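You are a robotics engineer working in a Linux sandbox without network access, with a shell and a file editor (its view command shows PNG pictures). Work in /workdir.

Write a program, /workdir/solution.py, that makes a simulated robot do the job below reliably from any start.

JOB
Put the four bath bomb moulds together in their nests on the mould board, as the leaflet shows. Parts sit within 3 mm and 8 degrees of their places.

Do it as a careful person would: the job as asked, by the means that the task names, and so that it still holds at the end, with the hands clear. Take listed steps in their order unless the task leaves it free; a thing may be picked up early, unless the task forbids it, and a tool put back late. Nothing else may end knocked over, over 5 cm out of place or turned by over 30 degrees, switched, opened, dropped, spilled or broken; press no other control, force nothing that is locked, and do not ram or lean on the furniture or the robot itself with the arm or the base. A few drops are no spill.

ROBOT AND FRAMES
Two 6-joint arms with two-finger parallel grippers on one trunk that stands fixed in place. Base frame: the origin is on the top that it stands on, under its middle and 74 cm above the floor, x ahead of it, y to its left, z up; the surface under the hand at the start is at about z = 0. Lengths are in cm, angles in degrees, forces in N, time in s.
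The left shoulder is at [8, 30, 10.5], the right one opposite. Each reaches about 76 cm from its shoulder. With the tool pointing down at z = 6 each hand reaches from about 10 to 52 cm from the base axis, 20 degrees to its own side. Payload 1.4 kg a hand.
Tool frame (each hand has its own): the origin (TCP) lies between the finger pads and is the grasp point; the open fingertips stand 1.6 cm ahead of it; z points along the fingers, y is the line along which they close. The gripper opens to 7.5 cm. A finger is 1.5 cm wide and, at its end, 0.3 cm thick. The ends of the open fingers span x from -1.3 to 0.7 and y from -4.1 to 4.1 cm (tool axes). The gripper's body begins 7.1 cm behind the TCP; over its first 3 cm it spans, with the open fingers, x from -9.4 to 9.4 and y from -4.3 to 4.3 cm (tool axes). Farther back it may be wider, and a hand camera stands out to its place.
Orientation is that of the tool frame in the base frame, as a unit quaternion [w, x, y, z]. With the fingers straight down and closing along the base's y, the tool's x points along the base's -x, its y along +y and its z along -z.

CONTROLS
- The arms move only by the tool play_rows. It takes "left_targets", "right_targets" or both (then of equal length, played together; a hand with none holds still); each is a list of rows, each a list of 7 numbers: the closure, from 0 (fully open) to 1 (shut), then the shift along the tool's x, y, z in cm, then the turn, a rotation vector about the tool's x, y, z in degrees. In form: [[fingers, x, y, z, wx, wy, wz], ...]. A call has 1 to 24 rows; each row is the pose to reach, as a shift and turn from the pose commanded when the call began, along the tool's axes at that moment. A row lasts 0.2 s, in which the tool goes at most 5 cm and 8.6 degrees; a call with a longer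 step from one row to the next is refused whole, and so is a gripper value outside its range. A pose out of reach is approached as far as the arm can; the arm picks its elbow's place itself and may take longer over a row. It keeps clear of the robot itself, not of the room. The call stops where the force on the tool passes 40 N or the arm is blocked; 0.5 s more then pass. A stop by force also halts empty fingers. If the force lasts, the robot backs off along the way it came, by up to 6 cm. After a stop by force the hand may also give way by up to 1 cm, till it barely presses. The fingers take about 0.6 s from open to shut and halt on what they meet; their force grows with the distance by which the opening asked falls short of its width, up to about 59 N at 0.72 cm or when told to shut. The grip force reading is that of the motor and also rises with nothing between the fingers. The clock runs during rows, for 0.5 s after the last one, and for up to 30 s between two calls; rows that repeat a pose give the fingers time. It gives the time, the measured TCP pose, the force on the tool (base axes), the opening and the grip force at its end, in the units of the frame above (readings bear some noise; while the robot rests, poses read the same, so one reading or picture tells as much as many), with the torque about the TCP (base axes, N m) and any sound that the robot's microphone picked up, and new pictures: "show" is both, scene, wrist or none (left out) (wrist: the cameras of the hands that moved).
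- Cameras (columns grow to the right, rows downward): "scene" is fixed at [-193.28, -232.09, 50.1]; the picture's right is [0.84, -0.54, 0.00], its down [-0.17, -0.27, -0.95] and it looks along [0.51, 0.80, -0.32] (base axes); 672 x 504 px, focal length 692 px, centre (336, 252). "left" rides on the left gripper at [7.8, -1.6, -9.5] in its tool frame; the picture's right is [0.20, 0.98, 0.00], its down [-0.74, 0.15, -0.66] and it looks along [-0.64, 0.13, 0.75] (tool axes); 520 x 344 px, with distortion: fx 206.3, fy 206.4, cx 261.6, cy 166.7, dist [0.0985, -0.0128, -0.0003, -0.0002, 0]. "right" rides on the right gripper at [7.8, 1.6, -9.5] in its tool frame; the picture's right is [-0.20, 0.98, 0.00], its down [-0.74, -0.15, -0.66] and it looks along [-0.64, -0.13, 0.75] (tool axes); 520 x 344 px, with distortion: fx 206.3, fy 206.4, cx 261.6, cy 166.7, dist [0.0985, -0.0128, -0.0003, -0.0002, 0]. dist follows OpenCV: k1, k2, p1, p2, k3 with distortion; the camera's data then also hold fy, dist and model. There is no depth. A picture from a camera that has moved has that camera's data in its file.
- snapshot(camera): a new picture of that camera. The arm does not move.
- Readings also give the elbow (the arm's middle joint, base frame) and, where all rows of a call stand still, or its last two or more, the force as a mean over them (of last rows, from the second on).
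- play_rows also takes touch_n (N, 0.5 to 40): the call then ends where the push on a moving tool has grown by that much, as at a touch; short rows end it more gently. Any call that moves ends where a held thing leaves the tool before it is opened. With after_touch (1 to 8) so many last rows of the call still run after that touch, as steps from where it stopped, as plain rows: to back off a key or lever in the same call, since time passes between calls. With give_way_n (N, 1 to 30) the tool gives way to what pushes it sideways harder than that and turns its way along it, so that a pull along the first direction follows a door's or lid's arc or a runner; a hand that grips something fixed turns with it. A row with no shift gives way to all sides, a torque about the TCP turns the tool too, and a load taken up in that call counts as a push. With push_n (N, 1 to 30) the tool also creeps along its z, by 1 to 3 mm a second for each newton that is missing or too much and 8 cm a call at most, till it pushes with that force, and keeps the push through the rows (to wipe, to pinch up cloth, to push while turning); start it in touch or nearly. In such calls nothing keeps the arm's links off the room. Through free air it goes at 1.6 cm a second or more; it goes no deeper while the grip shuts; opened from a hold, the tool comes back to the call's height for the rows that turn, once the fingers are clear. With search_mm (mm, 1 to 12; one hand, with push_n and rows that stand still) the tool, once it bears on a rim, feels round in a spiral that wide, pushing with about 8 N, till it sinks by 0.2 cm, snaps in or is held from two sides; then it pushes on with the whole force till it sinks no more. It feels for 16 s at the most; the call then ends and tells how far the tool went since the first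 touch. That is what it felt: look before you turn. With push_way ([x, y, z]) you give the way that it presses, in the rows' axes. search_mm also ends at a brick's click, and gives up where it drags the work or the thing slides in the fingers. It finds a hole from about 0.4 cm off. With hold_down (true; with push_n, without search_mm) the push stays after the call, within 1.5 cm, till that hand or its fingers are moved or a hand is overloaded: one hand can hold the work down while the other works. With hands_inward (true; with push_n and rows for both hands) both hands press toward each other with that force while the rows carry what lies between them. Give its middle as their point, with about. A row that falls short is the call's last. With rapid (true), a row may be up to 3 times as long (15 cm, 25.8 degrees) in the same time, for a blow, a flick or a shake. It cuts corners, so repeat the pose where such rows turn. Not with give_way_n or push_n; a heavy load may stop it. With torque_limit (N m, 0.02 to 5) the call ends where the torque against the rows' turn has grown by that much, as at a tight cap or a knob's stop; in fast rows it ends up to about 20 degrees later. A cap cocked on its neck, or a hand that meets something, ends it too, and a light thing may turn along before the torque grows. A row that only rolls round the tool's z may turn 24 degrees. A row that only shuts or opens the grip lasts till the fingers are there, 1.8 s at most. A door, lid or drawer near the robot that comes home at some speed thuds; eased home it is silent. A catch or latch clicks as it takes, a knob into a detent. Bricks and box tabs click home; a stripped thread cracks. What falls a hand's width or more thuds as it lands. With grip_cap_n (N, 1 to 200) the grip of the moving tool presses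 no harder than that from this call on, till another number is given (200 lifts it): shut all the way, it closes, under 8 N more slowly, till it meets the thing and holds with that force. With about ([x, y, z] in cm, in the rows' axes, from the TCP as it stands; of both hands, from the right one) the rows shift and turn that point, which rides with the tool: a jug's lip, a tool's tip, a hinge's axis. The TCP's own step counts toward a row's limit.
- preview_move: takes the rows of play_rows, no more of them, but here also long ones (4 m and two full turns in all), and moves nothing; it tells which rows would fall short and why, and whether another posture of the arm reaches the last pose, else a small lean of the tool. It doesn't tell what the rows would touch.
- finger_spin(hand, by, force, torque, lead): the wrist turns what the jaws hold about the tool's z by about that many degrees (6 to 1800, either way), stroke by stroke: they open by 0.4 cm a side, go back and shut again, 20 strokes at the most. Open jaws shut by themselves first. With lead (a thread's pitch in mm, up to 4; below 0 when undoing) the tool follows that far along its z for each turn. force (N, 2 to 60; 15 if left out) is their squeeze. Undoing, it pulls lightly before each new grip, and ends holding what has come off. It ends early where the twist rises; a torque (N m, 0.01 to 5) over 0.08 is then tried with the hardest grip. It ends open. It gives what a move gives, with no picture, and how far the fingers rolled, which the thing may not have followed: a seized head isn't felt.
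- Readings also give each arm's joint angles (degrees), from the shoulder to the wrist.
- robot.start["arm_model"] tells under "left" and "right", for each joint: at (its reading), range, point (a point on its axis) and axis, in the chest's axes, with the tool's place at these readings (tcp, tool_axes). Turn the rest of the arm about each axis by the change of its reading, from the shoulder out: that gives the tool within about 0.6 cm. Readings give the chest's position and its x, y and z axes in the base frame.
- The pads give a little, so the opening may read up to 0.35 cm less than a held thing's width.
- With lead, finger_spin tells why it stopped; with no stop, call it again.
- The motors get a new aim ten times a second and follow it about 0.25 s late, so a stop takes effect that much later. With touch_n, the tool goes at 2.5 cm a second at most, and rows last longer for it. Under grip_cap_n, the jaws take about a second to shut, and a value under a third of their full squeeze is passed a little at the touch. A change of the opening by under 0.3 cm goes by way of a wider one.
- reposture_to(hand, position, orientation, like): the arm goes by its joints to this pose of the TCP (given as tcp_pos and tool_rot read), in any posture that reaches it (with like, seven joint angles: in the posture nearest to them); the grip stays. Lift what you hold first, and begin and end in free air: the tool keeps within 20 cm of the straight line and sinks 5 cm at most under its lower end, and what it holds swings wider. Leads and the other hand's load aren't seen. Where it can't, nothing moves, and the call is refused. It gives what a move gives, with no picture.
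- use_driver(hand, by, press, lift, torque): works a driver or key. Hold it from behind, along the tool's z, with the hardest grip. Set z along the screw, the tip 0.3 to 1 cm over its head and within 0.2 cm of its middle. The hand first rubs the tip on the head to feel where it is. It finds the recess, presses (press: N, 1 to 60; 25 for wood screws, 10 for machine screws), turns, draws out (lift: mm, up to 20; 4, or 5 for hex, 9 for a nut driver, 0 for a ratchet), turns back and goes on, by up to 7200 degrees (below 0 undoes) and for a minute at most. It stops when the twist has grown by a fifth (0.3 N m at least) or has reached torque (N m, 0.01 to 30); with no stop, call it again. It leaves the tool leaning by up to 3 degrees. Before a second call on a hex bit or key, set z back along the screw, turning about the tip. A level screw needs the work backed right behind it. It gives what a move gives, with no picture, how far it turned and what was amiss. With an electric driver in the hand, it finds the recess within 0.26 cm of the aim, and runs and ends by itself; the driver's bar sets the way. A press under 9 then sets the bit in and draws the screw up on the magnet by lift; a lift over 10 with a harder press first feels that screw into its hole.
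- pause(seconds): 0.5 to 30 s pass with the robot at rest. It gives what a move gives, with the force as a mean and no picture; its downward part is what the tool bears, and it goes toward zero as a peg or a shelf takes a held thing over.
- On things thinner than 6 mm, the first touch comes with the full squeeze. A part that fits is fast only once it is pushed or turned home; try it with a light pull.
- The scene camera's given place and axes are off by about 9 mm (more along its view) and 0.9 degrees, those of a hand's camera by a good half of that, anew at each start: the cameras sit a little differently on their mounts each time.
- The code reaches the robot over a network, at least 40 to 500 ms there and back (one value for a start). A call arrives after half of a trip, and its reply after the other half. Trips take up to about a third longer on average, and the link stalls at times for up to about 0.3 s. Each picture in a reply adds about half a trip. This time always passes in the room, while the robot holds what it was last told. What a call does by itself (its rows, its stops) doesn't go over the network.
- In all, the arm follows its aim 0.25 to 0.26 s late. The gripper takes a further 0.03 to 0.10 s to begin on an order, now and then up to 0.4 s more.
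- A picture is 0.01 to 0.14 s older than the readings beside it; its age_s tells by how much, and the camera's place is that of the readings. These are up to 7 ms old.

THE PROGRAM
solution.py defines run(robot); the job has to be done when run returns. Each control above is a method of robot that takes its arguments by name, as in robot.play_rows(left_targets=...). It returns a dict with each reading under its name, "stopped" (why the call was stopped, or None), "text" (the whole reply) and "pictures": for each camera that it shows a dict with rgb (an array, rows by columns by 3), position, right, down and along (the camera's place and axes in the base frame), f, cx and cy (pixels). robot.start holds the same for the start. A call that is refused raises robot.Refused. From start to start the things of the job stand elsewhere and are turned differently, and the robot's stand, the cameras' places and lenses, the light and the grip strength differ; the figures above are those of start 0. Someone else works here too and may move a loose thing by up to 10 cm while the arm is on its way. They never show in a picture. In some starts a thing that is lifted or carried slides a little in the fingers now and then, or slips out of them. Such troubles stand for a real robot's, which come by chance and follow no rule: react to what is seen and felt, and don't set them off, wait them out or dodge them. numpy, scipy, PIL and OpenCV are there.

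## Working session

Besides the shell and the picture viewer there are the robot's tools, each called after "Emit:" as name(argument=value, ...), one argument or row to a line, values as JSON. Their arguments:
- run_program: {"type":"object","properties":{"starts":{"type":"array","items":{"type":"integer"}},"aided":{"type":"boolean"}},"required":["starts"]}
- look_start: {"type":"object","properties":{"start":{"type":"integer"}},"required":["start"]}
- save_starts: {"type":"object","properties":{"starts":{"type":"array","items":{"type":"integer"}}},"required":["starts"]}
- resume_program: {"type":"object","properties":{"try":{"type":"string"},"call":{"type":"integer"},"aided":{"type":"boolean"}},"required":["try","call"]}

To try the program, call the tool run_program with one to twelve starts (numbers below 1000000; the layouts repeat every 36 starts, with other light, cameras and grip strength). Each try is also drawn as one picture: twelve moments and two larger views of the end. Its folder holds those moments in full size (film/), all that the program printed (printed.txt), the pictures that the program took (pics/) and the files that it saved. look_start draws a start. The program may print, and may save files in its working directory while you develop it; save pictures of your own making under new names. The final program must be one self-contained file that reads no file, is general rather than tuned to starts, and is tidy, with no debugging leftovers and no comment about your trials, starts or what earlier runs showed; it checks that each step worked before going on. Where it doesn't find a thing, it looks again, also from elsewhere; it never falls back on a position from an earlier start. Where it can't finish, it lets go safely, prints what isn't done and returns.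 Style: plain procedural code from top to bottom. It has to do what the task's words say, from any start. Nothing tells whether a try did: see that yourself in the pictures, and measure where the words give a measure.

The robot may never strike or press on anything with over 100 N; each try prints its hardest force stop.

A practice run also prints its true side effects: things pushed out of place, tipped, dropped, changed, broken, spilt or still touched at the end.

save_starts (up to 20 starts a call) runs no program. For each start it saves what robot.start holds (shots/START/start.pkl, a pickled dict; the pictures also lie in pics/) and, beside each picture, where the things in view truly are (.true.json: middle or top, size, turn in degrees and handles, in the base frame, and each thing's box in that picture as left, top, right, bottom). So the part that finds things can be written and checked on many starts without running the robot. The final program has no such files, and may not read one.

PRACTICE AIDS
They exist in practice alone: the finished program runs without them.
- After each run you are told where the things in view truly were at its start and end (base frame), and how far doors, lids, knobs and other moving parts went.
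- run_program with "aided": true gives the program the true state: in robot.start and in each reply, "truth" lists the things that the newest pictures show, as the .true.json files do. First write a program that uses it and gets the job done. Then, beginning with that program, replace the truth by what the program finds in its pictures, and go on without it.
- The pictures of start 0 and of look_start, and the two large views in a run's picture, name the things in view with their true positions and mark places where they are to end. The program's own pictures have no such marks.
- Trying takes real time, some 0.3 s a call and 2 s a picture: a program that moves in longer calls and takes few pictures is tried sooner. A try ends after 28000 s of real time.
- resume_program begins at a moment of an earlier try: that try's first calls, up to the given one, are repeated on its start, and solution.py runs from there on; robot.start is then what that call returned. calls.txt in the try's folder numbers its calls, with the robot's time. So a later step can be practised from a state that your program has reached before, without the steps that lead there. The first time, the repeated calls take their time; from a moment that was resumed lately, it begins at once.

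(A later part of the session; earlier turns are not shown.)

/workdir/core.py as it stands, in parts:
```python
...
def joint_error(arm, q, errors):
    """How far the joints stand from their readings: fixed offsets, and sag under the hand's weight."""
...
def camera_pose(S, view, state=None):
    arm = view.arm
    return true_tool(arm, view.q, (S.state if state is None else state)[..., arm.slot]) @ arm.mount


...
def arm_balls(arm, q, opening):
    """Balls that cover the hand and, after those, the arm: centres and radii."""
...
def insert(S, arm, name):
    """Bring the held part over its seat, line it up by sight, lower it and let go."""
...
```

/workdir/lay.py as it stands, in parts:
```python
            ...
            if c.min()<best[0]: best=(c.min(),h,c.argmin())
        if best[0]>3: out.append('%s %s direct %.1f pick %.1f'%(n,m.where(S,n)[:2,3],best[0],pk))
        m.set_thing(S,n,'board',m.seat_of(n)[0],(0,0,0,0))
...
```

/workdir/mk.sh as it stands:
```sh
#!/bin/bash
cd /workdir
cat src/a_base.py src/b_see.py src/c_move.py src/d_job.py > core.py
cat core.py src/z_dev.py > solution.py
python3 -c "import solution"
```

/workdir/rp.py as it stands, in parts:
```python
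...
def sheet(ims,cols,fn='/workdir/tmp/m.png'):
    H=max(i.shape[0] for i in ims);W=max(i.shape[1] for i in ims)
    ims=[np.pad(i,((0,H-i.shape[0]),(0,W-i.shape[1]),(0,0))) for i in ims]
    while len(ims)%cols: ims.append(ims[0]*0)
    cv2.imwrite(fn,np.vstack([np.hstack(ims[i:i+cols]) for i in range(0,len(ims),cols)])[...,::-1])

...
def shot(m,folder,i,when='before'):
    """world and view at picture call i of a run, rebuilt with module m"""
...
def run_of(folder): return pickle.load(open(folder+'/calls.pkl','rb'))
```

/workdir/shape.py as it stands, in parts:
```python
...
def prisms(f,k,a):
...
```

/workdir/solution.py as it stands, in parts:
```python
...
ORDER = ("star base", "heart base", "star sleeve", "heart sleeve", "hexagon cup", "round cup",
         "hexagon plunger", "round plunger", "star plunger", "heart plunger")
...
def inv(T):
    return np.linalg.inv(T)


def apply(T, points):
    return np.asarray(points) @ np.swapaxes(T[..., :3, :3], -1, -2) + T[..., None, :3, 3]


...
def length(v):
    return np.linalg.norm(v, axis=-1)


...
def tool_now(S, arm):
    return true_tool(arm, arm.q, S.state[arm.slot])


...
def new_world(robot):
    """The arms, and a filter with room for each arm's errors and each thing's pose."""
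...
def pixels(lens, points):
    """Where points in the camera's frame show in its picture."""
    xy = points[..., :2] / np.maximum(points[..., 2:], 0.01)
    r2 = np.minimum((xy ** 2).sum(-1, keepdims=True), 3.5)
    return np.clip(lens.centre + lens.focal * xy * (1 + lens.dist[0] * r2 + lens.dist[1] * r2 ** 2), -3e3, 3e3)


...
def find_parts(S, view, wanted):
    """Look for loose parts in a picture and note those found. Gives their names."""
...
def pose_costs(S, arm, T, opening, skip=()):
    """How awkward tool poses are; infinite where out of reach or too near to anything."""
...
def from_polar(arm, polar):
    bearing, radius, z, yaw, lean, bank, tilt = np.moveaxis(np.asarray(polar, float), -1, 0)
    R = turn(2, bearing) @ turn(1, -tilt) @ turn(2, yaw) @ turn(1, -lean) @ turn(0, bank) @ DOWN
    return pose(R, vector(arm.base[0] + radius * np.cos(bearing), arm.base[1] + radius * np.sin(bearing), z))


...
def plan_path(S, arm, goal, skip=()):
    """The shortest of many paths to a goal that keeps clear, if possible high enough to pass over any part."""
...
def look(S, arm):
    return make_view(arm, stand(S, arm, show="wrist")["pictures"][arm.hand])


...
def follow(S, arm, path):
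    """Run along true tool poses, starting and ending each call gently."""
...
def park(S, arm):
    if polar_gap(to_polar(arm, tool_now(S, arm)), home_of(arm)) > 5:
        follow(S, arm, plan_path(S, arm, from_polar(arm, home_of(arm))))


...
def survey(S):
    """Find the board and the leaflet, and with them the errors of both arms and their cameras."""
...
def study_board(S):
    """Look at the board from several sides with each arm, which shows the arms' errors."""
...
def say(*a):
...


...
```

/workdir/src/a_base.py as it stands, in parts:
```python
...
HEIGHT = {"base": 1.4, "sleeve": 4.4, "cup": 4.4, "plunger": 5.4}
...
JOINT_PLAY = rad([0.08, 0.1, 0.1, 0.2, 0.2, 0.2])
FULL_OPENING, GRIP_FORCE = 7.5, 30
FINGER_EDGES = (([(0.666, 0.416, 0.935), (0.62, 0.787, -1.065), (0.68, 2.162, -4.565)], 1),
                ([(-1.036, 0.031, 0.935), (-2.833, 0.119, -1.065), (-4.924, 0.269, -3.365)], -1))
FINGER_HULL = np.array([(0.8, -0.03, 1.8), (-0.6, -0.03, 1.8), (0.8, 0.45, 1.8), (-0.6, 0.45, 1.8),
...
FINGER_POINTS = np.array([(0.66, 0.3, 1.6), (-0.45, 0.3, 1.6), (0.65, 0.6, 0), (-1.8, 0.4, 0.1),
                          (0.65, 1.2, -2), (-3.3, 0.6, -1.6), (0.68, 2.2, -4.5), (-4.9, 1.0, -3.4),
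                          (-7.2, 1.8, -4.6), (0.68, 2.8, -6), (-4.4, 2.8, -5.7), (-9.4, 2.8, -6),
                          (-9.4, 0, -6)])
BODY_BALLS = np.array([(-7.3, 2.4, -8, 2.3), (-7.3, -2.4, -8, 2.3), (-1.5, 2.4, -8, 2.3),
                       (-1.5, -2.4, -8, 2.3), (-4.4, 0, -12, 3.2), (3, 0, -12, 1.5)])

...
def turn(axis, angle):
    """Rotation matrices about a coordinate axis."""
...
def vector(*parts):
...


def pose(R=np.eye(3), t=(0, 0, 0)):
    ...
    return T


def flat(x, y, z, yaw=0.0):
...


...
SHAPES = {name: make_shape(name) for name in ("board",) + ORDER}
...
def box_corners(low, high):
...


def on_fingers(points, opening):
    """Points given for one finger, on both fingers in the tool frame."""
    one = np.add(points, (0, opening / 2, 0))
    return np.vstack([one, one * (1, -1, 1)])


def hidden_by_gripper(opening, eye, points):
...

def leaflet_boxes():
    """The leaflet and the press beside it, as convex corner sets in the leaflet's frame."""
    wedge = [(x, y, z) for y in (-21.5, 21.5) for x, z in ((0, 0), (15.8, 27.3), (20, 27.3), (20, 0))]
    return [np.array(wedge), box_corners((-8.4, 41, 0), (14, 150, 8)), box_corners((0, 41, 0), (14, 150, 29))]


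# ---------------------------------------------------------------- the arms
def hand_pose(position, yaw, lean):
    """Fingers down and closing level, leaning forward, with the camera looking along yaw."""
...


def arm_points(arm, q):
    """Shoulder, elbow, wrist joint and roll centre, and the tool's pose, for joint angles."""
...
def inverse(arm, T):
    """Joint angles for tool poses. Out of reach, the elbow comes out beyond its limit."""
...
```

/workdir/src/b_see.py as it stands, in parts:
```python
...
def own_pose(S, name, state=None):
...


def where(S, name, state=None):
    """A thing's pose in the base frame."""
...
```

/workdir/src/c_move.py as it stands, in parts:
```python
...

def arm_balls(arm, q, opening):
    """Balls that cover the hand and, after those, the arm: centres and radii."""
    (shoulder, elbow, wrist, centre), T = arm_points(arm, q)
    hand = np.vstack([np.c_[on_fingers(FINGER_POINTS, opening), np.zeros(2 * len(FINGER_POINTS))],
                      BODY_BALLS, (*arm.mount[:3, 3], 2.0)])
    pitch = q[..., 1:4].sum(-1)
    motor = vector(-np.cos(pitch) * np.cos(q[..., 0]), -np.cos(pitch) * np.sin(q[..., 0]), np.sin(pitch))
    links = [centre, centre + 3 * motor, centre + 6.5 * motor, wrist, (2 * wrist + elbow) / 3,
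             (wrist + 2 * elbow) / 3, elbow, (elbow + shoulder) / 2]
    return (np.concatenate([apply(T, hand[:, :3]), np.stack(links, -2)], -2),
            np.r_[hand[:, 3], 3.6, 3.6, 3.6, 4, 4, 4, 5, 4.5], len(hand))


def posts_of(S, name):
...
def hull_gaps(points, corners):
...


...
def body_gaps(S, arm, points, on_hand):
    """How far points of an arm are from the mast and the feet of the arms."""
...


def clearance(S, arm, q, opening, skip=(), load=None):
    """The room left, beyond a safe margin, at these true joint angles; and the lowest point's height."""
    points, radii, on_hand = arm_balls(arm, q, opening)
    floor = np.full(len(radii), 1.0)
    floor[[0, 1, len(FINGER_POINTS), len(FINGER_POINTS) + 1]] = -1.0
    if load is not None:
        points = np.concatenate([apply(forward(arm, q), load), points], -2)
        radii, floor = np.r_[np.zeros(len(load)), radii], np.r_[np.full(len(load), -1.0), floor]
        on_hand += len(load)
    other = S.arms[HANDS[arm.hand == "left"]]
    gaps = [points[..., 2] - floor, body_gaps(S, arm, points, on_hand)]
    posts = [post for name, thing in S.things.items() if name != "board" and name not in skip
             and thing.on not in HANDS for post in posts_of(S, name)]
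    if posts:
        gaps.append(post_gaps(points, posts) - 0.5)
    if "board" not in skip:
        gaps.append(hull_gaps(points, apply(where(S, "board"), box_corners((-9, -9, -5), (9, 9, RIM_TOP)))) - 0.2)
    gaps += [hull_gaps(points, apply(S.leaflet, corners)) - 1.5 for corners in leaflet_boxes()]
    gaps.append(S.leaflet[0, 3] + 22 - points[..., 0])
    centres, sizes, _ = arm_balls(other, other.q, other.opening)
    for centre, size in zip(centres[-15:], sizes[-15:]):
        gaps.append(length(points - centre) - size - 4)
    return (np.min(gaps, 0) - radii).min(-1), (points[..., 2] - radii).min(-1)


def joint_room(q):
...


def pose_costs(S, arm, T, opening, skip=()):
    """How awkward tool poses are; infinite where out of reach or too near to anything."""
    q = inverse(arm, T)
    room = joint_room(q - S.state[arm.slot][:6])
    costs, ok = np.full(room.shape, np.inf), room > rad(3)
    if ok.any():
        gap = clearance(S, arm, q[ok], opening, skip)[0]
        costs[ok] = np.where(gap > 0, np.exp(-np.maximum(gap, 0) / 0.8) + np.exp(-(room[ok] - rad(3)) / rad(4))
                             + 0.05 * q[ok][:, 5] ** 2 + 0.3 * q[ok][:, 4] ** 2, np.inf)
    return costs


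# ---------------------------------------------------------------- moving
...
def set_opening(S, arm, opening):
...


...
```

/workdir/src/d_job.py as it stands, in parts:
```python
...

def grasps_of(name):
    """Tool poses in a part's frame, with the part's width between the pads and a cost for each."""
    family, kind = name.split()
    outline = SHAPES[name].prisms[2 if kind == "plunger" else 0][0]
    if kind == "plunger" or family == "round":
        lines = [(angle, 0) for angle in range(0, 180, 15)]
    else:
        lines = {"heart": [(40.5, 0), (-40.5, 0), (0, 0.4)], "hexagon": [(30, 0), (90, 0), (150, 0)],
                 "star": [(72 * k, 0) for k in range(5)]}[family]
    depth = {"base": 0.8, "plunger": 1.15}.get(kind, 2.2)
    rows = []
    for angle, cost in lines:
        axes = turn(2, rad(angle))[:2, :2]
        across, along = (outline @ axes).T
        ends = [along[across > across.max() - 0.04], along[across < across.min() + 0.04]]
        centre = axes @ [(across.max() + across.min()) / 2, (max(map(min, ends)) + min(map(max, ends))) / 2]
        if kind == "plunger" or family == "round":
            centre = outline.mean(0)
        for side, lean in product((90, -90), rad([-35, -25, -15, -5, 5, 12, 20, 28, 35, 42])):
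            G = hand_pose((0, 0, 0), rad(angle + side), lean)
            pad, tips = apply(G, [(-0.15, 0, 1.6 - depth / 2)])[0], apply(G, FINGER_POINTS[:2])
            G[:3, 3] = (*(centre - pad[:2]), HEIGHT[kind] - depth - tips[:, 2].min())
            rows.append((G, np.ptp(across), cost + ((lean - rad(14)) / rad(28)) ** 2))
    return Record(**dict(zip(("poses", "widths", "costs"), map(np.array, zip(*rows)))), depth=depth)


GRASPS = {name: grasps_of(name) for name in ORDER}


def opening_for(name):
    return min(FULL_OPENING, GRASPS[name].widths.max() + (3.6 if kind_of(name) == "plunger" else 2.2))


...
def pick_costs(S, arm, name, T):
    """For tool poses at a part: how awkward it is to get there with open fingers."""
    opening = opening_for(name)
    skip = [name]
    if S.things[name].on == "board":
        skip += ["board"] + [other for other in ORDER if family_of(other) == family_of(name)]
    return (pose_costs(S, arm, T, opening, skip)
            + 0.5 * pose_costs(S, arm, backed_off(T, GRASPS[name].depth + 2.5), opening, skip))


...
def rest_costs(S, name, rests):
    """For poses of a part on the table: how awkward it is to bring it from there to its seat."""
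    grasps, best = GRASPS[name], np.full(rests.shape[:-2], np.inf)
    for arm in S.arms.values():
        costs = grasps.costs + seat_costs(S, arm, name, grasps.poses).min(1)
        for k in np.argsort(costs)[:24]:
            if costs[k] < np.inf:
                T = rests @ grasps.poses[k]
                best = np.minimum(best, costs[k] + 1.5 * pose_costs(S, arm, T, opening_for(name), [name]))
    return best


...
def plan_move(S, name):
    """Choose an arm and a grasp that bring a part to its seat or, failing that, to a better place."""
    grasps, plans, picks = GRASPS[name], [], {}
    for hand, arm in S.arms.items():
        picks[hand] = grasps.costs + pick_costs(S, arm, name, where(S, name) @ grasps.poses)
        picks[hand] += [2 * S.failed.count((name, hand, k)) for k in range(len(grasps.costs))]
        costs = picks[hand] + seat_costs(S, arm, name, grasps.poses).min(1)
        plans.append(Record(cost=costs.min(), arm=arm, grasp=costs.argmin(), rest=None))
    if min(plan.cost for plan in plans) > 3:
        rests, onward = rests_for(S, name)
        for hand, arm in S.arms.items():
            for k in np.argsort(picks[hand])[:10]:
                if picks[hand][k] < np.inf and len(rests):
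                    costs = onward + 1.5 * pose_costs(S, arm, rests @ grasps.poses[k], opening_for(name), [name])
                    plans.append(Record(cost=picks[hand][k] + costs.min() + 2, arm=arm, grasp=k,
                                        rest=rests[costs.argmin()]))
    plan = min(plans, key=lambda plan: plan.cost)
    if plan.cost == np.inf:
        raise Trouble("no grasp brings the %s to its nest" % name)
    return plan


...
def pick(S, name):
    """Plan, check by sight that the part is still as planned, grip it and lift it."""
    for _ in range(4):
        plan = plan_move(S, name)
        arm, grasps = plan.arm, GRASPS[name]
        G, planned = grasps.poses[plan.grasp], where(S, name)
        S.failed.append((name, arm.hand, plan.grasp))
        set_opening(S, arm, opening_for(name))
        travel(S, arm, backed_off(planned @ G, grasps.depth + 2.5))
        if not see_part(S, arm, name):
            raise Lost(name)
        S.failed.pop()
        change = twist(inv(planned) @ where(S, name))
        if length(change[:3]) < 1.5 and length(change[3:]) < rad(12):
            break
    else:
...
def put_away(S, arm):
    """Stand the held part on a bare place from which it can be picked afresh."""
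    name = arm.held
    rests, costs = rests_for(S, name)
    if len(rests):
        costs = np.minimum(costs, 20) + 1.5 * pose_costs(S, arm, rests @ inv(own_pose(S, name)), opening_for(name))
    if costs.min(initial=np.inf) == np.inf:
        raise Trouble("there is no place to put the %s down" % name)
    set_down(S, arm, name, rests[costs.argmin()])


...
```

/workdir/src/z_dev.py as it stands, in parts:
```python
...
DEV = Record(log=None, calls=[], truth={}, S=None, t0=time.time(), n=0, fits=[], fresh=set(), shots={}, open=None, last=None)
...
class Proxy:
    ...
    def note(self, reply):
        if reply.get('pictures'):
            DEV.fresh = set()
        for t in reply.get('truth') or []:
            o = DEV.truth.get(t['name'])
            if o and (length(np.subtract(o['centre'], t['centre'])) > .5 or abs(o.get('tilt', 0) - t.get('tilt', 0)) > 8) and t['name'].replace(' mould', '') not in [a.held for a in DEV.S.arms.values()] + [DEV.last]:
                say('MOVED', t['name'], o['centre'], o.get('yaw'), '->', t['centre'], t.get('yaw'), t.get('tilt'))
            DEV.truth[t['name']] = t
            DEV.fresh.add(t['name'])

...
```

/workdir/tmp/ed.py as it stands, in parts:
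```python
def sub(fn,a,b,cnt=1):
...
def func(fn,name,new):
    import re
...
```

```bash
cd /workdir && cat > e5.py <<'E'
def _run(robot):
    S=new_world(robot);survey(S);study_board(S)
    for view in S.views: find_parts(S,view,ORDER)
    L,R=S.arms['left'],S.arms['right']
    def go(arm,p):
        try: follow(S,arm,plan_path(S,arm,from_polar(arm,np.array(p,float)*[rad(1),1,1,rad(1),rad(1),rad(1),0])));return True
        except Trouble as t: say('x',p,t)
    park(S,R)
    for p in [(-22,40,14,-15,20,0,0),(-18,44,15,-40,20,0,0),(-25,40,14,25,25,0,0),(-20,46,12,-10,35,0,0)]:
        if go(L,p): v=look(S,L);say('leaf',p);find_parts(S,v,ORDER)
    park(S,L)
    for pr in [(58,33,12,0,10,0,0),(58,33,12,0,55,0,0),(50,32,12,70,10,0,0),(66,33,12,-70,10,0,0),(58,33,13,0,80,0,0)]:
        park(S,L)
        if not go(R,pr): continue
        spot=apply(tool_now(S,R),[(-4,0,-4)])
        grid=np.meshgrid(rad(np.arange(-100,-10,8)),(16,20,24,28,34),(13,18,23),rad([-60,-30,0,30,60]),rad([5,20,35,50]),0,0)
        P=from_polar(L,np.reshape(grid,(7,-1)).T);P=P[pose_costs(S,L,P,7.5)<0.7];cam=P@L.mount;seen=apply(inv(cam),spot)[:,0];uv=pixels(L.lens,seen)
        ok=(abs(uv[:,0]-260)<110)&(abs(uv[:,1]-85)<30)&(seen[:,2]>5)
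        P,cam,d=P[ok],cam[ok],length(seen[ok]);say(len(P))
        used=[]
        for _ in range(2):
            sc=-d+sum(0.8*length(cam[:,:3,3]-u) for u in used);k=sc.argmax();used.append(cam[k,:3,3])
            try: follow(S,L,plan_path(S,L,P[k]));look(S,L);say('hand',pr,d[k])
            except Trouble as t: say('x',t)
    park(S,L);park(S,R)
E
./mk.sh && cat e5.py >> solution.py
```

```text
(no output)
```

Emit:
run_program(
  starts=[0],
  aided=true,
)

```text
start 0: the program crashed; ended at 0 s after 0 calls; force stops 0; side effects: none; picture: runs/009_start0/film.png
truly, at the start (base frame, cm): mould board middle [33.4, -19.0, 0.9], turned -90.0 degrees; heart mould base middle [18.3, -6.9, 0.7], turned 63.0 degrees; heart mould sleeve middle [25.4, -59.1, 2.2], turned -20.0 degrees; heart mould plunger middle [37.8, -45.1, 3.1], turned -53.0 degrees; star mould base middle [12.2, -46.6, 0.7], turned -138.0 degrees; star mould sleeve middle [51.2, 14.7, 2.2], turned 46.0 degrees; round mould cup middle [35.4, 6.5, 2.6], turned 95.0 degrees; round mould plunger middle [29.4, -39.4, 3.1], turned -54.0 degrees; hexagon mould cup middle [50.8, -48.3, 2.2], turned 156.0 degrees; hexagon mould plunger middle [11.1, -2.5, 2.7], turned -82.0 degrees; blue hose plug middle [37.2, 31.5, 4.5], turned -90.0 degrees; red hose plug middle [37.2, 26.0, 4.5], turned -90.0 degrees; blue air hose middle [27.6, 35.5, 1.5]; blue hose plug middle [37.2, 39.5, 4.5], turned -90.0 degrees; red air hose middle [24.1, 35.0, 1.1]; mould leaflet middle [52.9, -19.0, 13.3], turned -90.0 degrees
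truly, at the end (base frame, cm): mould board middle [33.4, -19.0, 0.9], turned -90.0 degrees; heart mould base middle [18.3, -6.9, 0.7], turned 63.0 degrees; heart mould sleeve middle [25.4, -59.1, 2.2], turned -20.0 degrees; heart mould plunger middle [37.8, -45.1, 3.1], turned -53.0 degrees; star mould base middle [12.2, -46.6, 0.7], turned -138.0 degrees; star mould sleeve middle [51.2, 14.7, 2.2], turned 46.0 degrees; round mould cup middle [35.4, 6.5, 2.6], turned 95.0 degrees; round mould plunger middle [29.4, -39.4, 3.1], turned -54.0 degrees; hexagon mould cup middle [50.8, -48.3, 2.2], turned 156.0 degrees; hexagon mould plunger middle [11.1, -2.5, 2.7], turned -82.0 degrees; blue hose plug middle [37.2, 31.5, 4.5], turned -90.0 degrees; red hose plug middle [37.2, 26.0, 4.5], turned -90.0 degrees; blue air hose middle [27.6, 35.5, 1.5]; blue hose plug middle [37.2, 39.5, 4.5], turned -90.0 degrees; red air hose middle [24.1, 35.0, 1.1]; mould leaflet middle [52.9, -19.0, 13.3], turned -90.0 degrees
tre'])) > .5 or abs(o.get('tilt', 0) - t.get('tilt', 0)) > 8) and t['name'].replace(' mould', '') not in [a.held for a in DEV.S.arms.values()] + [DEV.last]:
                                                                                                                                                                              ^^^^^^^^^^
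AttributeError: 'NoneType' object has no attribute 'arms'

Traceback (most recent call last):
  File "solution.py", line 1839, in run
    print('done', len(S.done), 'calls', len(DEV.calls), 'real', round(time.time() - DEV.t0), 'cpu', round(time.process_time()))
                      ^^^^^^
AttributeError: 'NoneType' object has no attribute 'done'
```

```bash
cd /workdir && sed -i "s/if o and (length(np.subtract/if o and DEV.S and (length(np.subtract/" src/z_dev.py && ./mk.sh && cat e5.py >> solution.py
```

```text
(no output)
```

Emit:
run_program(
  starts=[0],
  aided=true,
)

```text
start 0: the program ran to its end; ended at 323 s after 106 calls; force stops 0; side effects: none; picture: runs/010_start0/film.png
truly, at the start (base frame, cm): mould board middle [33.4, -19.0, 0.9], turned -90.0 degrees; heart mould base middle [18.3, -6.9, 0.7], turned 63.0 degrees; heart mould sleeve middle [25.4, -59.1, 2.2], turned -20.0 degrees; heart mould plunger middle [37.8, -45.1, 3.1], turned -53.0 degrees; star mould base middle [12.2, -46.6, 0.7], turned -138.0 degrees; star mould sleeve middle [51.2, 14.7, 2.2], turned 46.0 degrees; round mould cup middle [35.4, 6.5, 2.6], turned 95.0 degrees; round mould plunger middle [29.4, -39.4, 3.1], turned -54.0 degrees; hexagon mould cup middle [50.8, -48.3, 2.2], turned 156.0 degrees; hexagon mould plunger middle [11.1, -2.5, 2.7], turned -82.0 degrees; blue hose plug middle [37.2, 31.5, 4.5], turned -90.0 degrees; red hose plug middle [37.2, 26.0, 4.5], turned -90.0 degrees; blue air hose middle [27.6, 35.5, 1.5]; blue hose plug middle [37.2, 39.5, 4.5], turned -90.0 degrees; red air hose middle [24.1, 35.0, 1.1]; mould leaflet middle [52.9, -19.0, 13.3], turned -90.0 degrees
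truly, at the end (base frame, cm): mould board middle [33.4, -19.0, 0.9], turned -90.0 degrees; heart mould base middle [18.3, -6.9, 0.7], turned 63.0 degrees; heart mould sleeve middle [25.4, -59.1, 2.2], turned -20.0 degrees; heart mould plunger middle [37.8, -45.1, 3.1], turned -53.0 degrees; star mould base middle [12.2, -46.6, 0.7], turned -138.0 degrees; star mould sleeve middle [51.2, 14.7, 2.2], turned 46.0 degrees; star mould plunger middle [32.6, -3.7, 3.1], turned 159.0 degrees; round mould cup middle [35.4, 6.5, 2.6], turned 95.0 degrees; round mould plunger middle [29.4, -39.4, 3.1], turned -54.0 degrees; hexagon mould cup middle [50.8, -48.3, 2.2], turned 156.0 degrees; hexagon mould plunger middle [11.1, -2.5, 2.7], turned -82.0 degrees; red air hose middle [24.1, 35.0, 1.1]; plunger pan middle [32.4, -42.5, 0.6], turned -90.0 degrees; bath bomb press middle [47.1, 48.0, 14.4], turned -90.0 degrees; divider pan middle [33.4, -44.0, -11.3], turned -90.0 degrees; sampler box middle [25.4, -19.0, -9.7], turned -90.0 degrees
done 0 calls 106 real 403 cpu 33
```

```bash
cd /workdir && export OMP_NUM_THREADS=1 OPENBLAS_NUM_THREADS=1 && cut -c1-150 runs/010_start0/log.txt | grep -v "find_board.*False" | tail -52; cat > tmp/hv.py <<'E'
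import sys;sys.path.insert(0,'/workdir')
import core as m,rp,cv2,numpy as np
f='runs/010_start0';D=rp.run_of(f);ks=[k for k,s in D['shots'].items() if s['by']=='_run'];print(ks)
ims=[]
for k in ks:
    S,v=rp.shot(m,f,k,'after');ims.append(np.ascontiguousarray(v.rgb[::-1,::-1]));cv2.putText(ims[-1],str(k),(4,14),0,.5,(0,255,0),1)
rp.sheet(ims[:12],3)
E
rm -f tmp/m.png; python3 tmp/hv.py
```

```text
[50] find_parts ['heab'] 
[52] MOVED red hose plug [37.2, 44.0, 4.5] -90.0 -> [37.2, 26.0, 4.5] -90.0 90
[52] MOVED blue hose plug [37.2, 31.5, 4.5] -90.0 -> [37.2, 39.5, 4.5] -90.0 90
[53] MOVED blue hose plug [37.2, 39.5, 4.5] -90.0 -> [37.2, 31.5, 4.5] -90.0 90
[53] MOVED blue hose plug [37.2, 31.5, 4.5] -90.0 -> [37.2, 39.5, 4.5] -90.0 90
[54] MOVED blue hose plug [37.2, 39.5, 4.5] -90.0 -> [37.2, 31.5, 4.5] -90.0 90
[54] MOVED blue hose plug [37.2, 31.5, 4.5] -90.0 -> [37.2, 39.5, 4.5] -90.0 90
[54] leaf (-22, 40, 14, -15, 20, 0, 0)
[54] find_parts ['stas'] 
[55] MOVED blue hose plug [37.2, 39.5, 4.5] -90.0 -> [37.2, 31.5, 4.5] -90.0 90
[55] MOVED blue hose plug [37.2, 31.5, 4.5] -90.0 -> [37.2, 39.5, 4.5] -90.0 90
[56] MOVED blue hose plug [37.2, 39.5, 4.5] -90.0 -> [37.2, 31.5, 4.5] -90.0 90
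[56] MOVED blue hose plug [37.2, 31.5, 4.5] -90.0 -> [37.2, 39.5, 4.5] -90.0 90
[56] leaf (-18, 44, 15, -40, 20, 0, 0)
[56] find_parts ['stap'] 
[57] MOVED blue hose plug [37.2, 39.5, 4.5] -90.0 -> [37.2, 31.5, 4.5] -90.0 90
[58] leaf (-25, 40, 14, 25, 25, 0, 0)
[58] find_parts ['stas'] 
[59] MOVED blue hose plug [37.2, 31.5, 4.5] -90.0 -> [37.2, 39.5, 4.5] -90.0 90
[60] MOVED blue hose plug [37.2, 39.5, 4.5] -90.0 -> [37.2, 31.5, 4.5] -90.0 90
[60] MOVED blue hose plug [37.2, 31.5, 4.5] -90.0 -> [37.2, 39.5, 4.5] -90.0 90
[60] leaf (-20, 46, 12, -10, 35, 0, 0)
[60] find_parts ['stas'] 
[61] MOVED blue hose plug [37.2, 39.5, 4.5] -90.0 -> [37.2, 31.5, 4.5] -90.0 90
[61] MOVED blue hose plug [37.2, 31.5, 4.5] -90.0 -> [37.2, 39.5, 4.5] -90.0 90
[61] MOVED red hose plug [37.2, 26.0, 4.5] -90.0 -> [37.2, 44.0, 4.5] -90.0 90
[64] 19
[65] MOVED red hose plug [37.2, 44.0, 4.5] -90.0 -> [37.2, 26.0, 4.5] -90.0 90
[65] MOVED blue hose plug [37.2, 39.5, 4.5] -90.0 -> [37.2, 31.5, 4.5] -90.0 90
[67] hand (58, 33, 12, 0, 10, 0, 0) 24.691617970474727
[69] hand (58, 33, 12, 0, 10, 0, 0) 26.722107049076076
[72] 17
[73] MOVED blue hose plug [37.2, 31.5, 4.5] -90.0 -> [37.2, 39.5, 4.5] -90.0 90
[74] MOVED blue hose plug [37.2, 39.5, 4.5] -90.0 -> [37.2, 31.5, 4.5] -90.0 90
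[75] hand (58, 33, 12, 0, 55, 0, 0) 22.18863631398966
[77] hand (58, 33, 12, 0, 55, 0, 0) 24.995297245923826
[79] 19
[82] hand (50, 32, 12, 70, 10, 0, 0) 26.525601424957376
[84] hand (50, 32, 12, 70, 10, 0, 0) 28.071459350779865
[85] MOVED blue hose plug [37.2, 31.5, 4.5] -90.0 -> [37.2, 39.5, 4.5] -90.0 90
[88] 14
[89] MOVED blue hose plug [37.2, 39.5, 4.5] -90.0 -> [37.2, 31.5, 4.5] -90.0 90
[91] hand (66, 33, 12, -70, 10, 0, 0) 26.88478972380077
[93] hand (66, 33, 12, -70, 10, 0, 0) 28.3604036126348
[96] 20
[97] MOVED blue hose plug [37.2, 31.5, 4.5] -90.0 -> [37.2, 39.5, 4.5] -90.0 90
[99] hand (58, 33, 13, 0, 80, 0, 0) 19.4848594297234
[102] hand (58, 33, 13, 0, 80, 0, 0) 23.45091060592658
[103] MOVED blue hose plug [37.2, 39.5, 4.5] -90.0 -> [37.2, 31.5, 4.5] -90.0 90
[106] MOVED red hose plug [37.2, 26.0, 4.5] -90.0 -> [37.2, 44.0, 4.5] -90.0 90
[106] left [ 1.08 -1.63  1.33  1.26 -0.14  2.84  1.03 -0.97 -0.61] [0.01 0.06 0.15] [-0.19  0.04 -0.12]
[106] right [ 0.11  0.82 -1.96  0.06  0.3   2.39 -0.46  0.55  0.38] [ 0.16  0.05 -0.11] [-0.13 -0.12 -0.09]
[54, 56, 58, 60, 67, 69, 75, 77, 82, 84, 91, 93, 99, 102]
```

View /workdir/tmp/m.png

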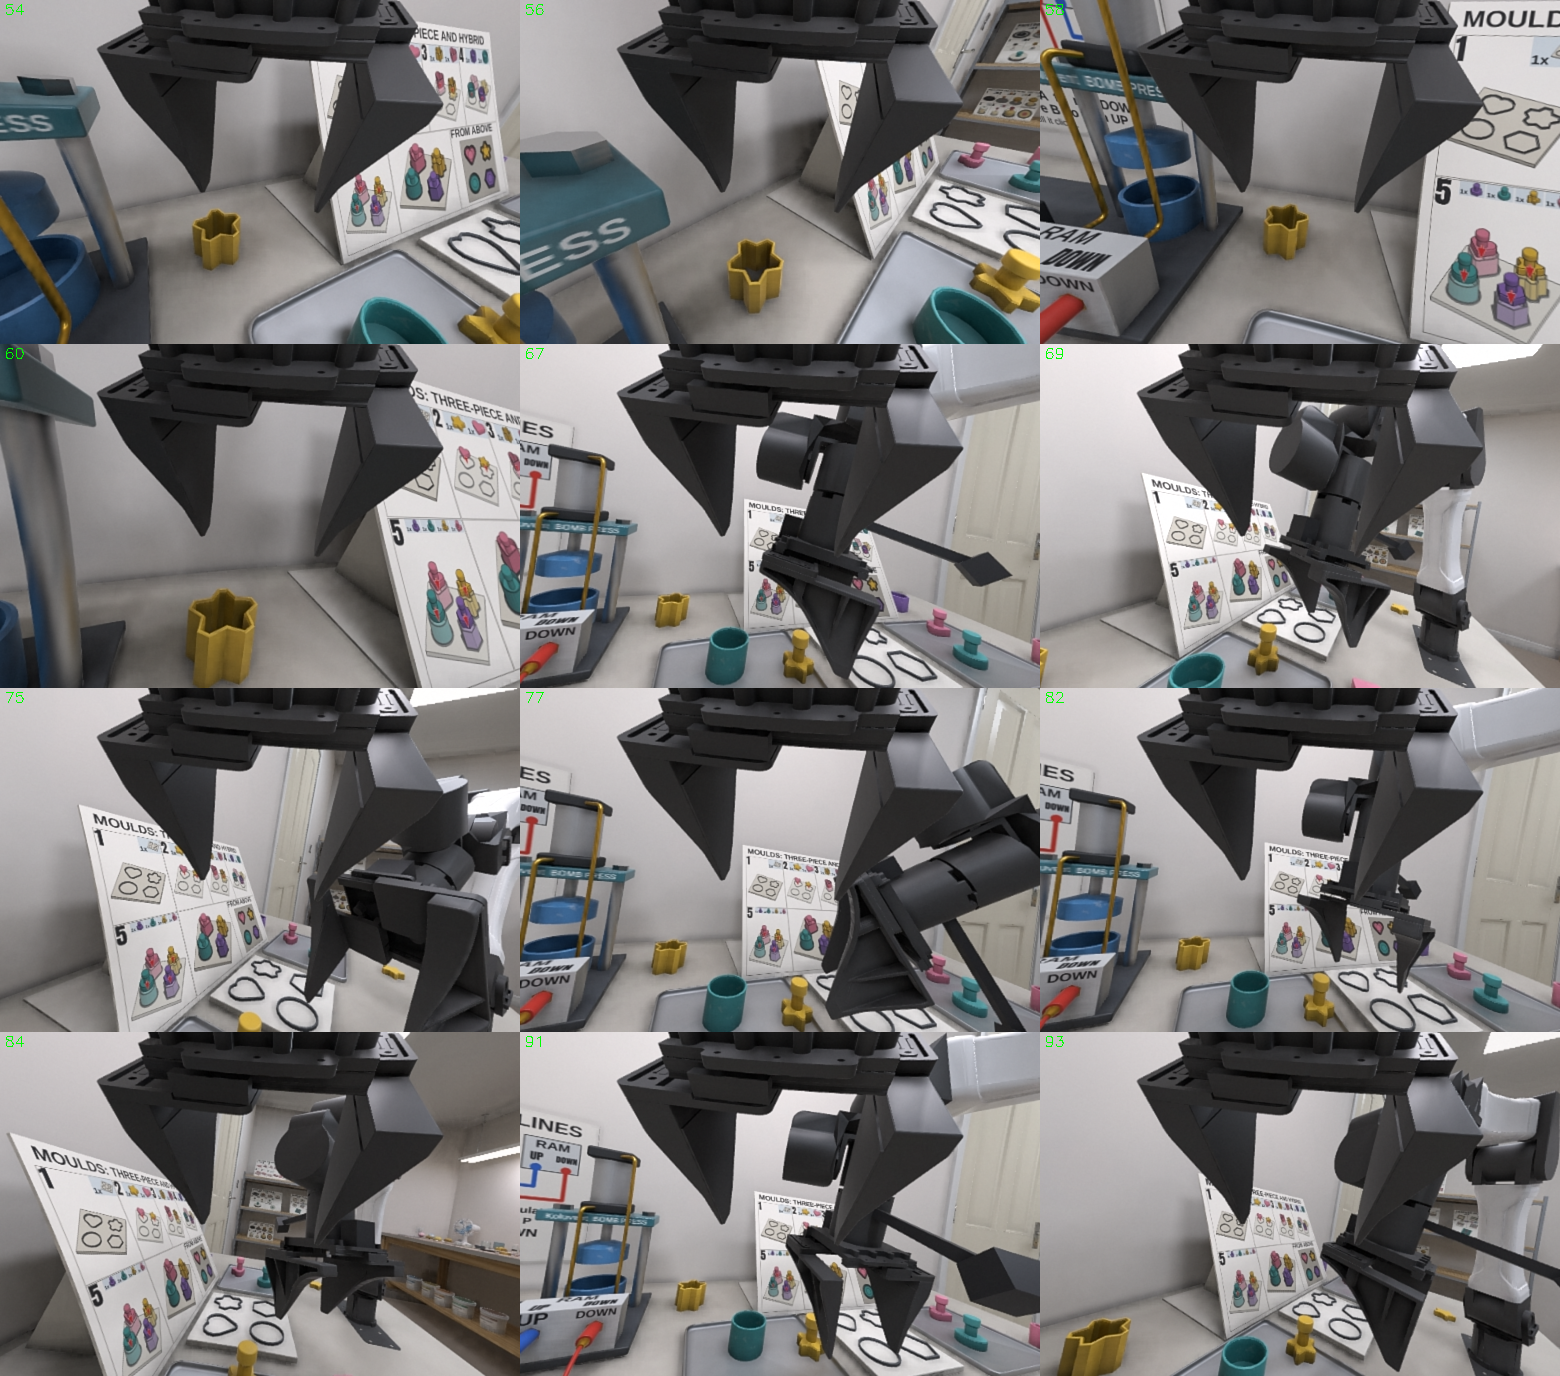

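```bash
cd /workdir && export OMP_NUM_THREADS=1 OPENBLAS_NUM_THREADS=1 && cat > tmp/hv.py <<'E'
import sys;sys.path.insert(0,'/workdir')
import core as m,rp,cv2,numpy as np
f='runs/010_start0'
ims=[];sc=3
for k in (67,75,77,82,84,91):
    S,v=rp.shot(m,f,k,'after');im=cv2.resize(v.rgb,None,fx=sc,fy=sc,interpolation=cv2.INTER_CUBIC);im=(255*(im/255.)**.6).astype(np.uint8)
    R=S.arms['right'];pts,r,nh=m.arm_balls(R,R.q+m.joint_error(R,R.q,S.state[R.slot]),7.5);C=m.inv(m.camera_pose(S,v));p=m.apply(C,pts);uv=(m.pixels(v.arm.lens,p)+.5)*sc
    for i,(u,rr) in enumerate(zip(uv[:nh+3],r)): cv2.circle(im,tuple(map(int,u)),max(3,int(rr*206*sc/p[i,2])),(0,255,0) if i<13 else (255,0,0) if i<26 else (0,128,255),1 if rr else -1)
    c=uv[[4,5,11,17,18,24]].mean(0);im=cv2.getRectSubPix(im,(520,500),(float(c[0]),float(c[1])+40))
    ims.append(np.ascontiguousarray(im[::-1,::-1]))
rp.sheet(ims,3)
E
rm -f tmp/m.png; python3 tmp/hv.py
```

```text
(no output)
```

View /workdir/tmp/m.png

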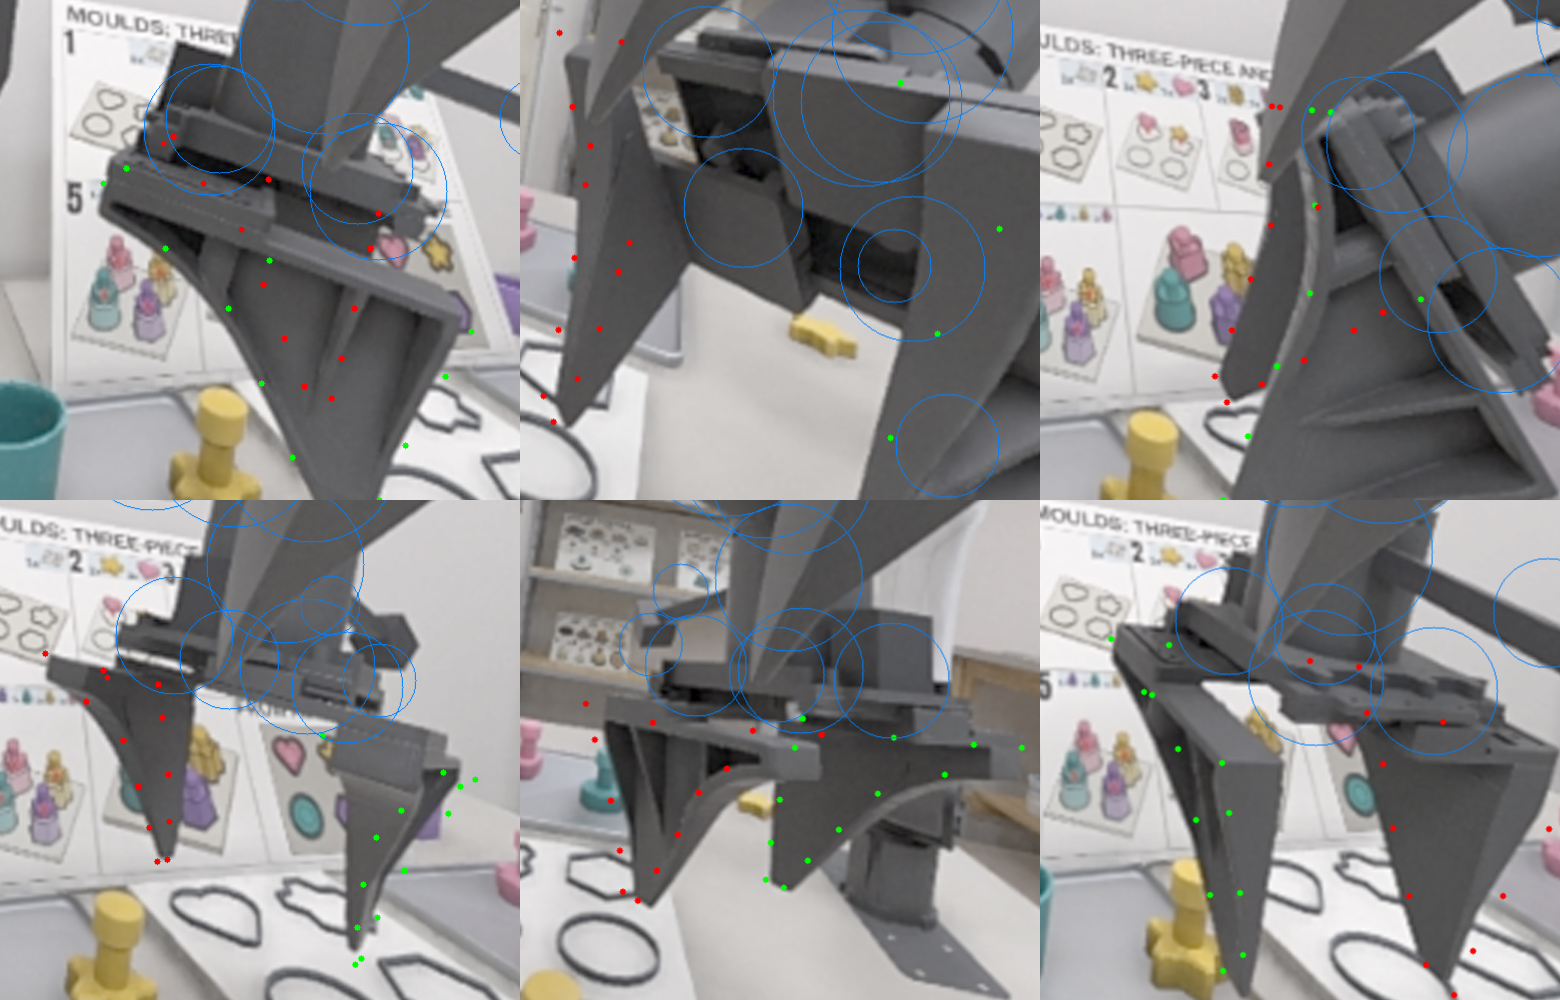

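```bash
cd /workdir && export OMP_NUM_THREADS=1 OPENBLAS_NUM_THREADS=1 && cat > tmp/p2.py <<'E'
from ed import *
A,B,C,D='a_base.py','b_see.py','c_move.py','d_job.py'
sub(A,'''(-7.2, 1.8, -4.6), (0.68, 2.8, -6), (-4.4, 2.8, -5.7), (-9.4, 2.8, -6),
                          (-9.4, 0, -6)])''','''(-7.2, 1.8, -4.6), (0.68, 2.3, -6), (-4.4, 2.3, -5.4), (-9.4, 2.3, -5.6),
                          (-9.4, 0, -5.6)])''')
sub(A,'''BODY_BALLS = np.array([(-7.3, 2.4, -8, 2.3), (-7.3, -2.4, -8, 2.3), (-1.5, 2.4, -8, 2.3),
                       (-1.5, -2.4, -8, 2.3), (-4.4, 0, -12, 3.2), (3, 0, -12, 1.5)])''','''BODY_BALLS = np.array([(-7.4, 2.3, -8, 2.1), (-7.4, -2.3, -8, 2.1), (-1.3, 2.3, -8, 2.1),
                       (-1.3, -2.3, -8, 2.1), (-4.4, 0, -12, 3.2), (3, 0, -11, 1.5)])''')
func(A,'on_fingers','''
def on_fingers(points, opening):
    """Points given for one finger, on both fingers in the tool frame."""
    one = points + vector(0, np.divide(opening, 2), 0)[..., None, :]
    return np.concatenate([one, one * (1, -1, 1)], -2)
''')
func(A,'leaflet_boxes','''
def leaflet_boxes():
    """The leaflet and the press beside it, as convex corner sets in the leaflet's frame."""
    wedge = [(x, y, z) for y in (-21, 21) for x, z in ((0, 0), (15.3, 26.5), (19.6, 26.5), (19.6, 0))]
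    return [np.array(wedge), box_corners((-8.4, 43, 0), (13, 150, 8)), box_corners((-2, 41.5, 0), (10, 150, 29))]
''')
func(C,'arm_balls','''
def arm_balls(arm, q, opening):
    """Balls that cover the hand and, after those, the arm: centres, radii and how many are the hand's."""
    (shoulder, elbow, wrist, centre), T = arm_points(arm, q)
    body = np.vstack([BODY_BALLS, (*arm.mount[:3, 3], 2.0)])
    pitch = q[..., 1:4].sum(-1)
    motor = vector(-np.cos(pitch) * np.cos(q[..., 0]), -np.cos(pitch) * np.sin(q[..., 0]), np.sin(pitch))
    links = [centre, centre + 3 * motor, centre + 6.5 * motor, wrist, (2 * wrist + elbow) / 3,
             (wrist + 2 * elbow) / 3, elbow, (elbow + shoulder) / 2]
    points = [apply(T, on_fingers(FINGER_POINTS, opening)), apply(T, body[:, :3]), np.stack(links, -2)]
    radii = np.r_[np.zeros(2 * len(FINGER_POINTS)), body[:, 3], 3.3, 3.3, 3.3, 3.8, 3.8, 3.8, 5, 4.5]
    return np.concatenate(points, -2), radii, len(radii) - len(links)
''')
sub(C,'''body_gaps(S, arm, points, on_hand)]
''','''body_gaps(S, arm, points, on_hand) + 0.3]
''')
sub(C,'''    gaps += [hull_gaps(points, apply(S.leaflet, corners)) - 1.5 for corners in leaflet_boxes()]
    gaps.append(S.leaflet[0, 3] + 22 - points[..., 0])
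''','''    gaps += [(hull_gaps(points, apply(S.leaflet, corners)) + radii) / 2 - 0.15 for corners in leaflet_boxes()]
    gaps.append(S.leaflet[0, 3] + 22 - points[..., 0])
''')
func(C,'pose_costs','''
def pose_costs(S, arm, T, opening, skip=()):
    """How awkward tool poses are; infinite where out of reach or too near to anything."""
    q = inverse(arm, T)
    room = joint_room(q - S.state[arm.slot][:6]) - rad(1)
    costs, ok = np.full(room.shape, np.inf), room > 0
    if ok.any():
        gap = clearance(S, arm, q[ok], np.broadcast_to(opening, ok.shape)[ok], skip)[0]
        costs[ok] = np.where(gap > 0, 3 * np.exp(-np.maximum(gap, 0) / 0.55) + 1.5 * np.exp(-room[ok] / rad(4))
                             + 0.05 * q[ok][:, 5] ** 2 + 0.3 * q[ok][:, 4] ** 2, np.inf)
    return costs
''')
func(D,'grasps_of','''
def grasps_of(name):
    """Tool poses in a part's frame, each with the part's width there, an opening and a cost.

    For tight places there are grasps with a narrow opening, and with the hand banked to one side.
    """
    family, kind = name.split()
    outline = SHAPES[name].prisms[2 if kind == "plunger" else 0][0]
    if kind == "plunger" or family == "round":
        lines = [(angle, 0) for angle in range(0, 180, 15)]
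    else:
        lines = {"heart": [(40.5, 0), (-40.5, 0), (0, 0.4)], "hexagon": [(30, 0), (90, 0), (150, 0)],
                 "star": [(72 * k, 0) for k in range(5)]}[family]
    depth, spare, bank = {"base": (0.8, 2.2, 6), "plunger": (1.15, 3.6, 12)}.get(kind, (2.2, 2.2, 12))
    styles = [(spare, 0, 0), (1.1, 0, 0.7), (1.5, rad(bank), 2), (1.5, -rad(bank), 2)]
    rows = []
    for angle, cost in lines:
        axes = turn(2, rad(angle))[:2, :2]
        across, along = (outline @ axes).T
        ends = [along[across > across.max() - 0.04], along[across < across.min() + 0.04]]
        centre = axes @ [(across.max() + across.min()) / 2, (max(map(min, ends)) + min(map(max, ends))) / 2]
        if kind == "plunger" or family == "round":
            centre = outline.mean(0)
        for side, lean, (spare, bank, extra) in product((90, -90), rad(LEANS), styles):
            G = flat(0, 0, 0, rad(angle + side)) @ pose(turn(0, bank)) @ hand_pose((0, 0, 0), 0, lean)
            pad, tips = apply(G, [(-0.15, 0, 1.6 - depth / 2)])[0], apply(G, FINGER_POINTS[:2] * (1, 0, 1))
            G[:3, 3] = (*(centre - pad[:2]), HEIGHT[kind] - depth - tips[:, 2].min())
            rows.append((G, np.ptp(across), min(np.ptp(across) + spare, FULL_OPENING),
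                         cost + extra + ((lean - rad(14)) / rad(28)) ** 2))
    return Record(**dict(zip(("poses", "widths", "openings", "costs"), map(np.array, zip(*rows)))), depth=depth)
''')
sub(A,'FULL_OPENING, GRIP_FORCE = 7.5, 30\n','FULL_OPENING, GRIP_FORCE = 7.5, 30\nLEANS = (-35, -28, -20, -10, 0, 7, 14, 21, 28, 35, 42)\n')
func(D,'opening_for','')
sub(D,'''    opening = opening_for(name)
    skip = [name]''','''    opening, skip = GRASPS[name].openings, [name]''')
sub(D,'pose_costs(S, arm, T, opening_for(name), [name])','pose_costs(S, arm, T, grasps.openings[k], [name])')
sub(D,'rests @ grasps.poses[k], opening_for(name), [name])','rests @ grasps.poses[k], grasps.openings[k], [name])')
sub(D,'set_opening(S, arm, opening_for(name))','set_opening(S, arm, grasps.openings[plan.grasp])',2)
sub(D,'inv(own_pose(S, name)), opening_for(name))','inv(own_pose(S, name)), arm.opening + 1.4)')
sub('z_dev.py',"if o and DEV.S and (","if o and DEV.S and 'hose' not in t['name'] and (")
E
cd tmp && python3 p2.py && cd .. && ./mk.sh && sed -i 's/if best\[0\]>3:/if best[0]>3.5:/' lay.py && time python3 lay.py | sed 's/[a-z]* [a-z]* ?;\? \?//g' | grep direct
```

```text
0 [ 33. -19.] star sleeve [51. 15.] direct 3.6 pick 2.5; 
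1 [ 28. -28.] heart base [54. -4.] direct inf pick inf
3 [28.  5.] heart sleeve [ 14. -24.] direct 6.3 pick 4.5; 
4 [33. 16.] heart sleeve [ 22. -26.] direct 7.0 pick 0.2; 
9 [33.  1.] heart base [15. 32.] direct inf pick 4.1; 
10 [ 33. -29.] heart sleeve [ 50. -57.] direct inf pick 2.1; star plunger [58. -2.] direct 3.5 pick 3.4
13 [33. 11.] heart base [16. 32.] direct inf pick 1.5; hexagon cup [ 53. -16.] direct 3.7 pick 3.7
16 [ 28. -30.] heart base [11.  1.] direct 4.2 pick 0.5
17 [ 33. -19.] heart base [52.  8.] direct 3.9 pick 3.6; 
22 [ 33. -19.] heart plunger [ 54. -45.] direct inf pick 2.8
25 [33. 11.] star sleeve [15. 32.] direct 4.5 pick 4.1
26 [ 33. -29.] heart plunger [ 52. -57.] direct 4.3 pick 1.6
27 [33.  1.] heart plunger [ 52. -26.] direct inf pick 1.6
31 [ 28. -30.] heart plunger [ 50. -57.] direct 6.2 pick 0.9
32 [33. 11.] heart sleeve [ 49. -17.] direct inf pick 1.1
real	3m16.388s
user	2m55.108s
sys	0m8.270s
```

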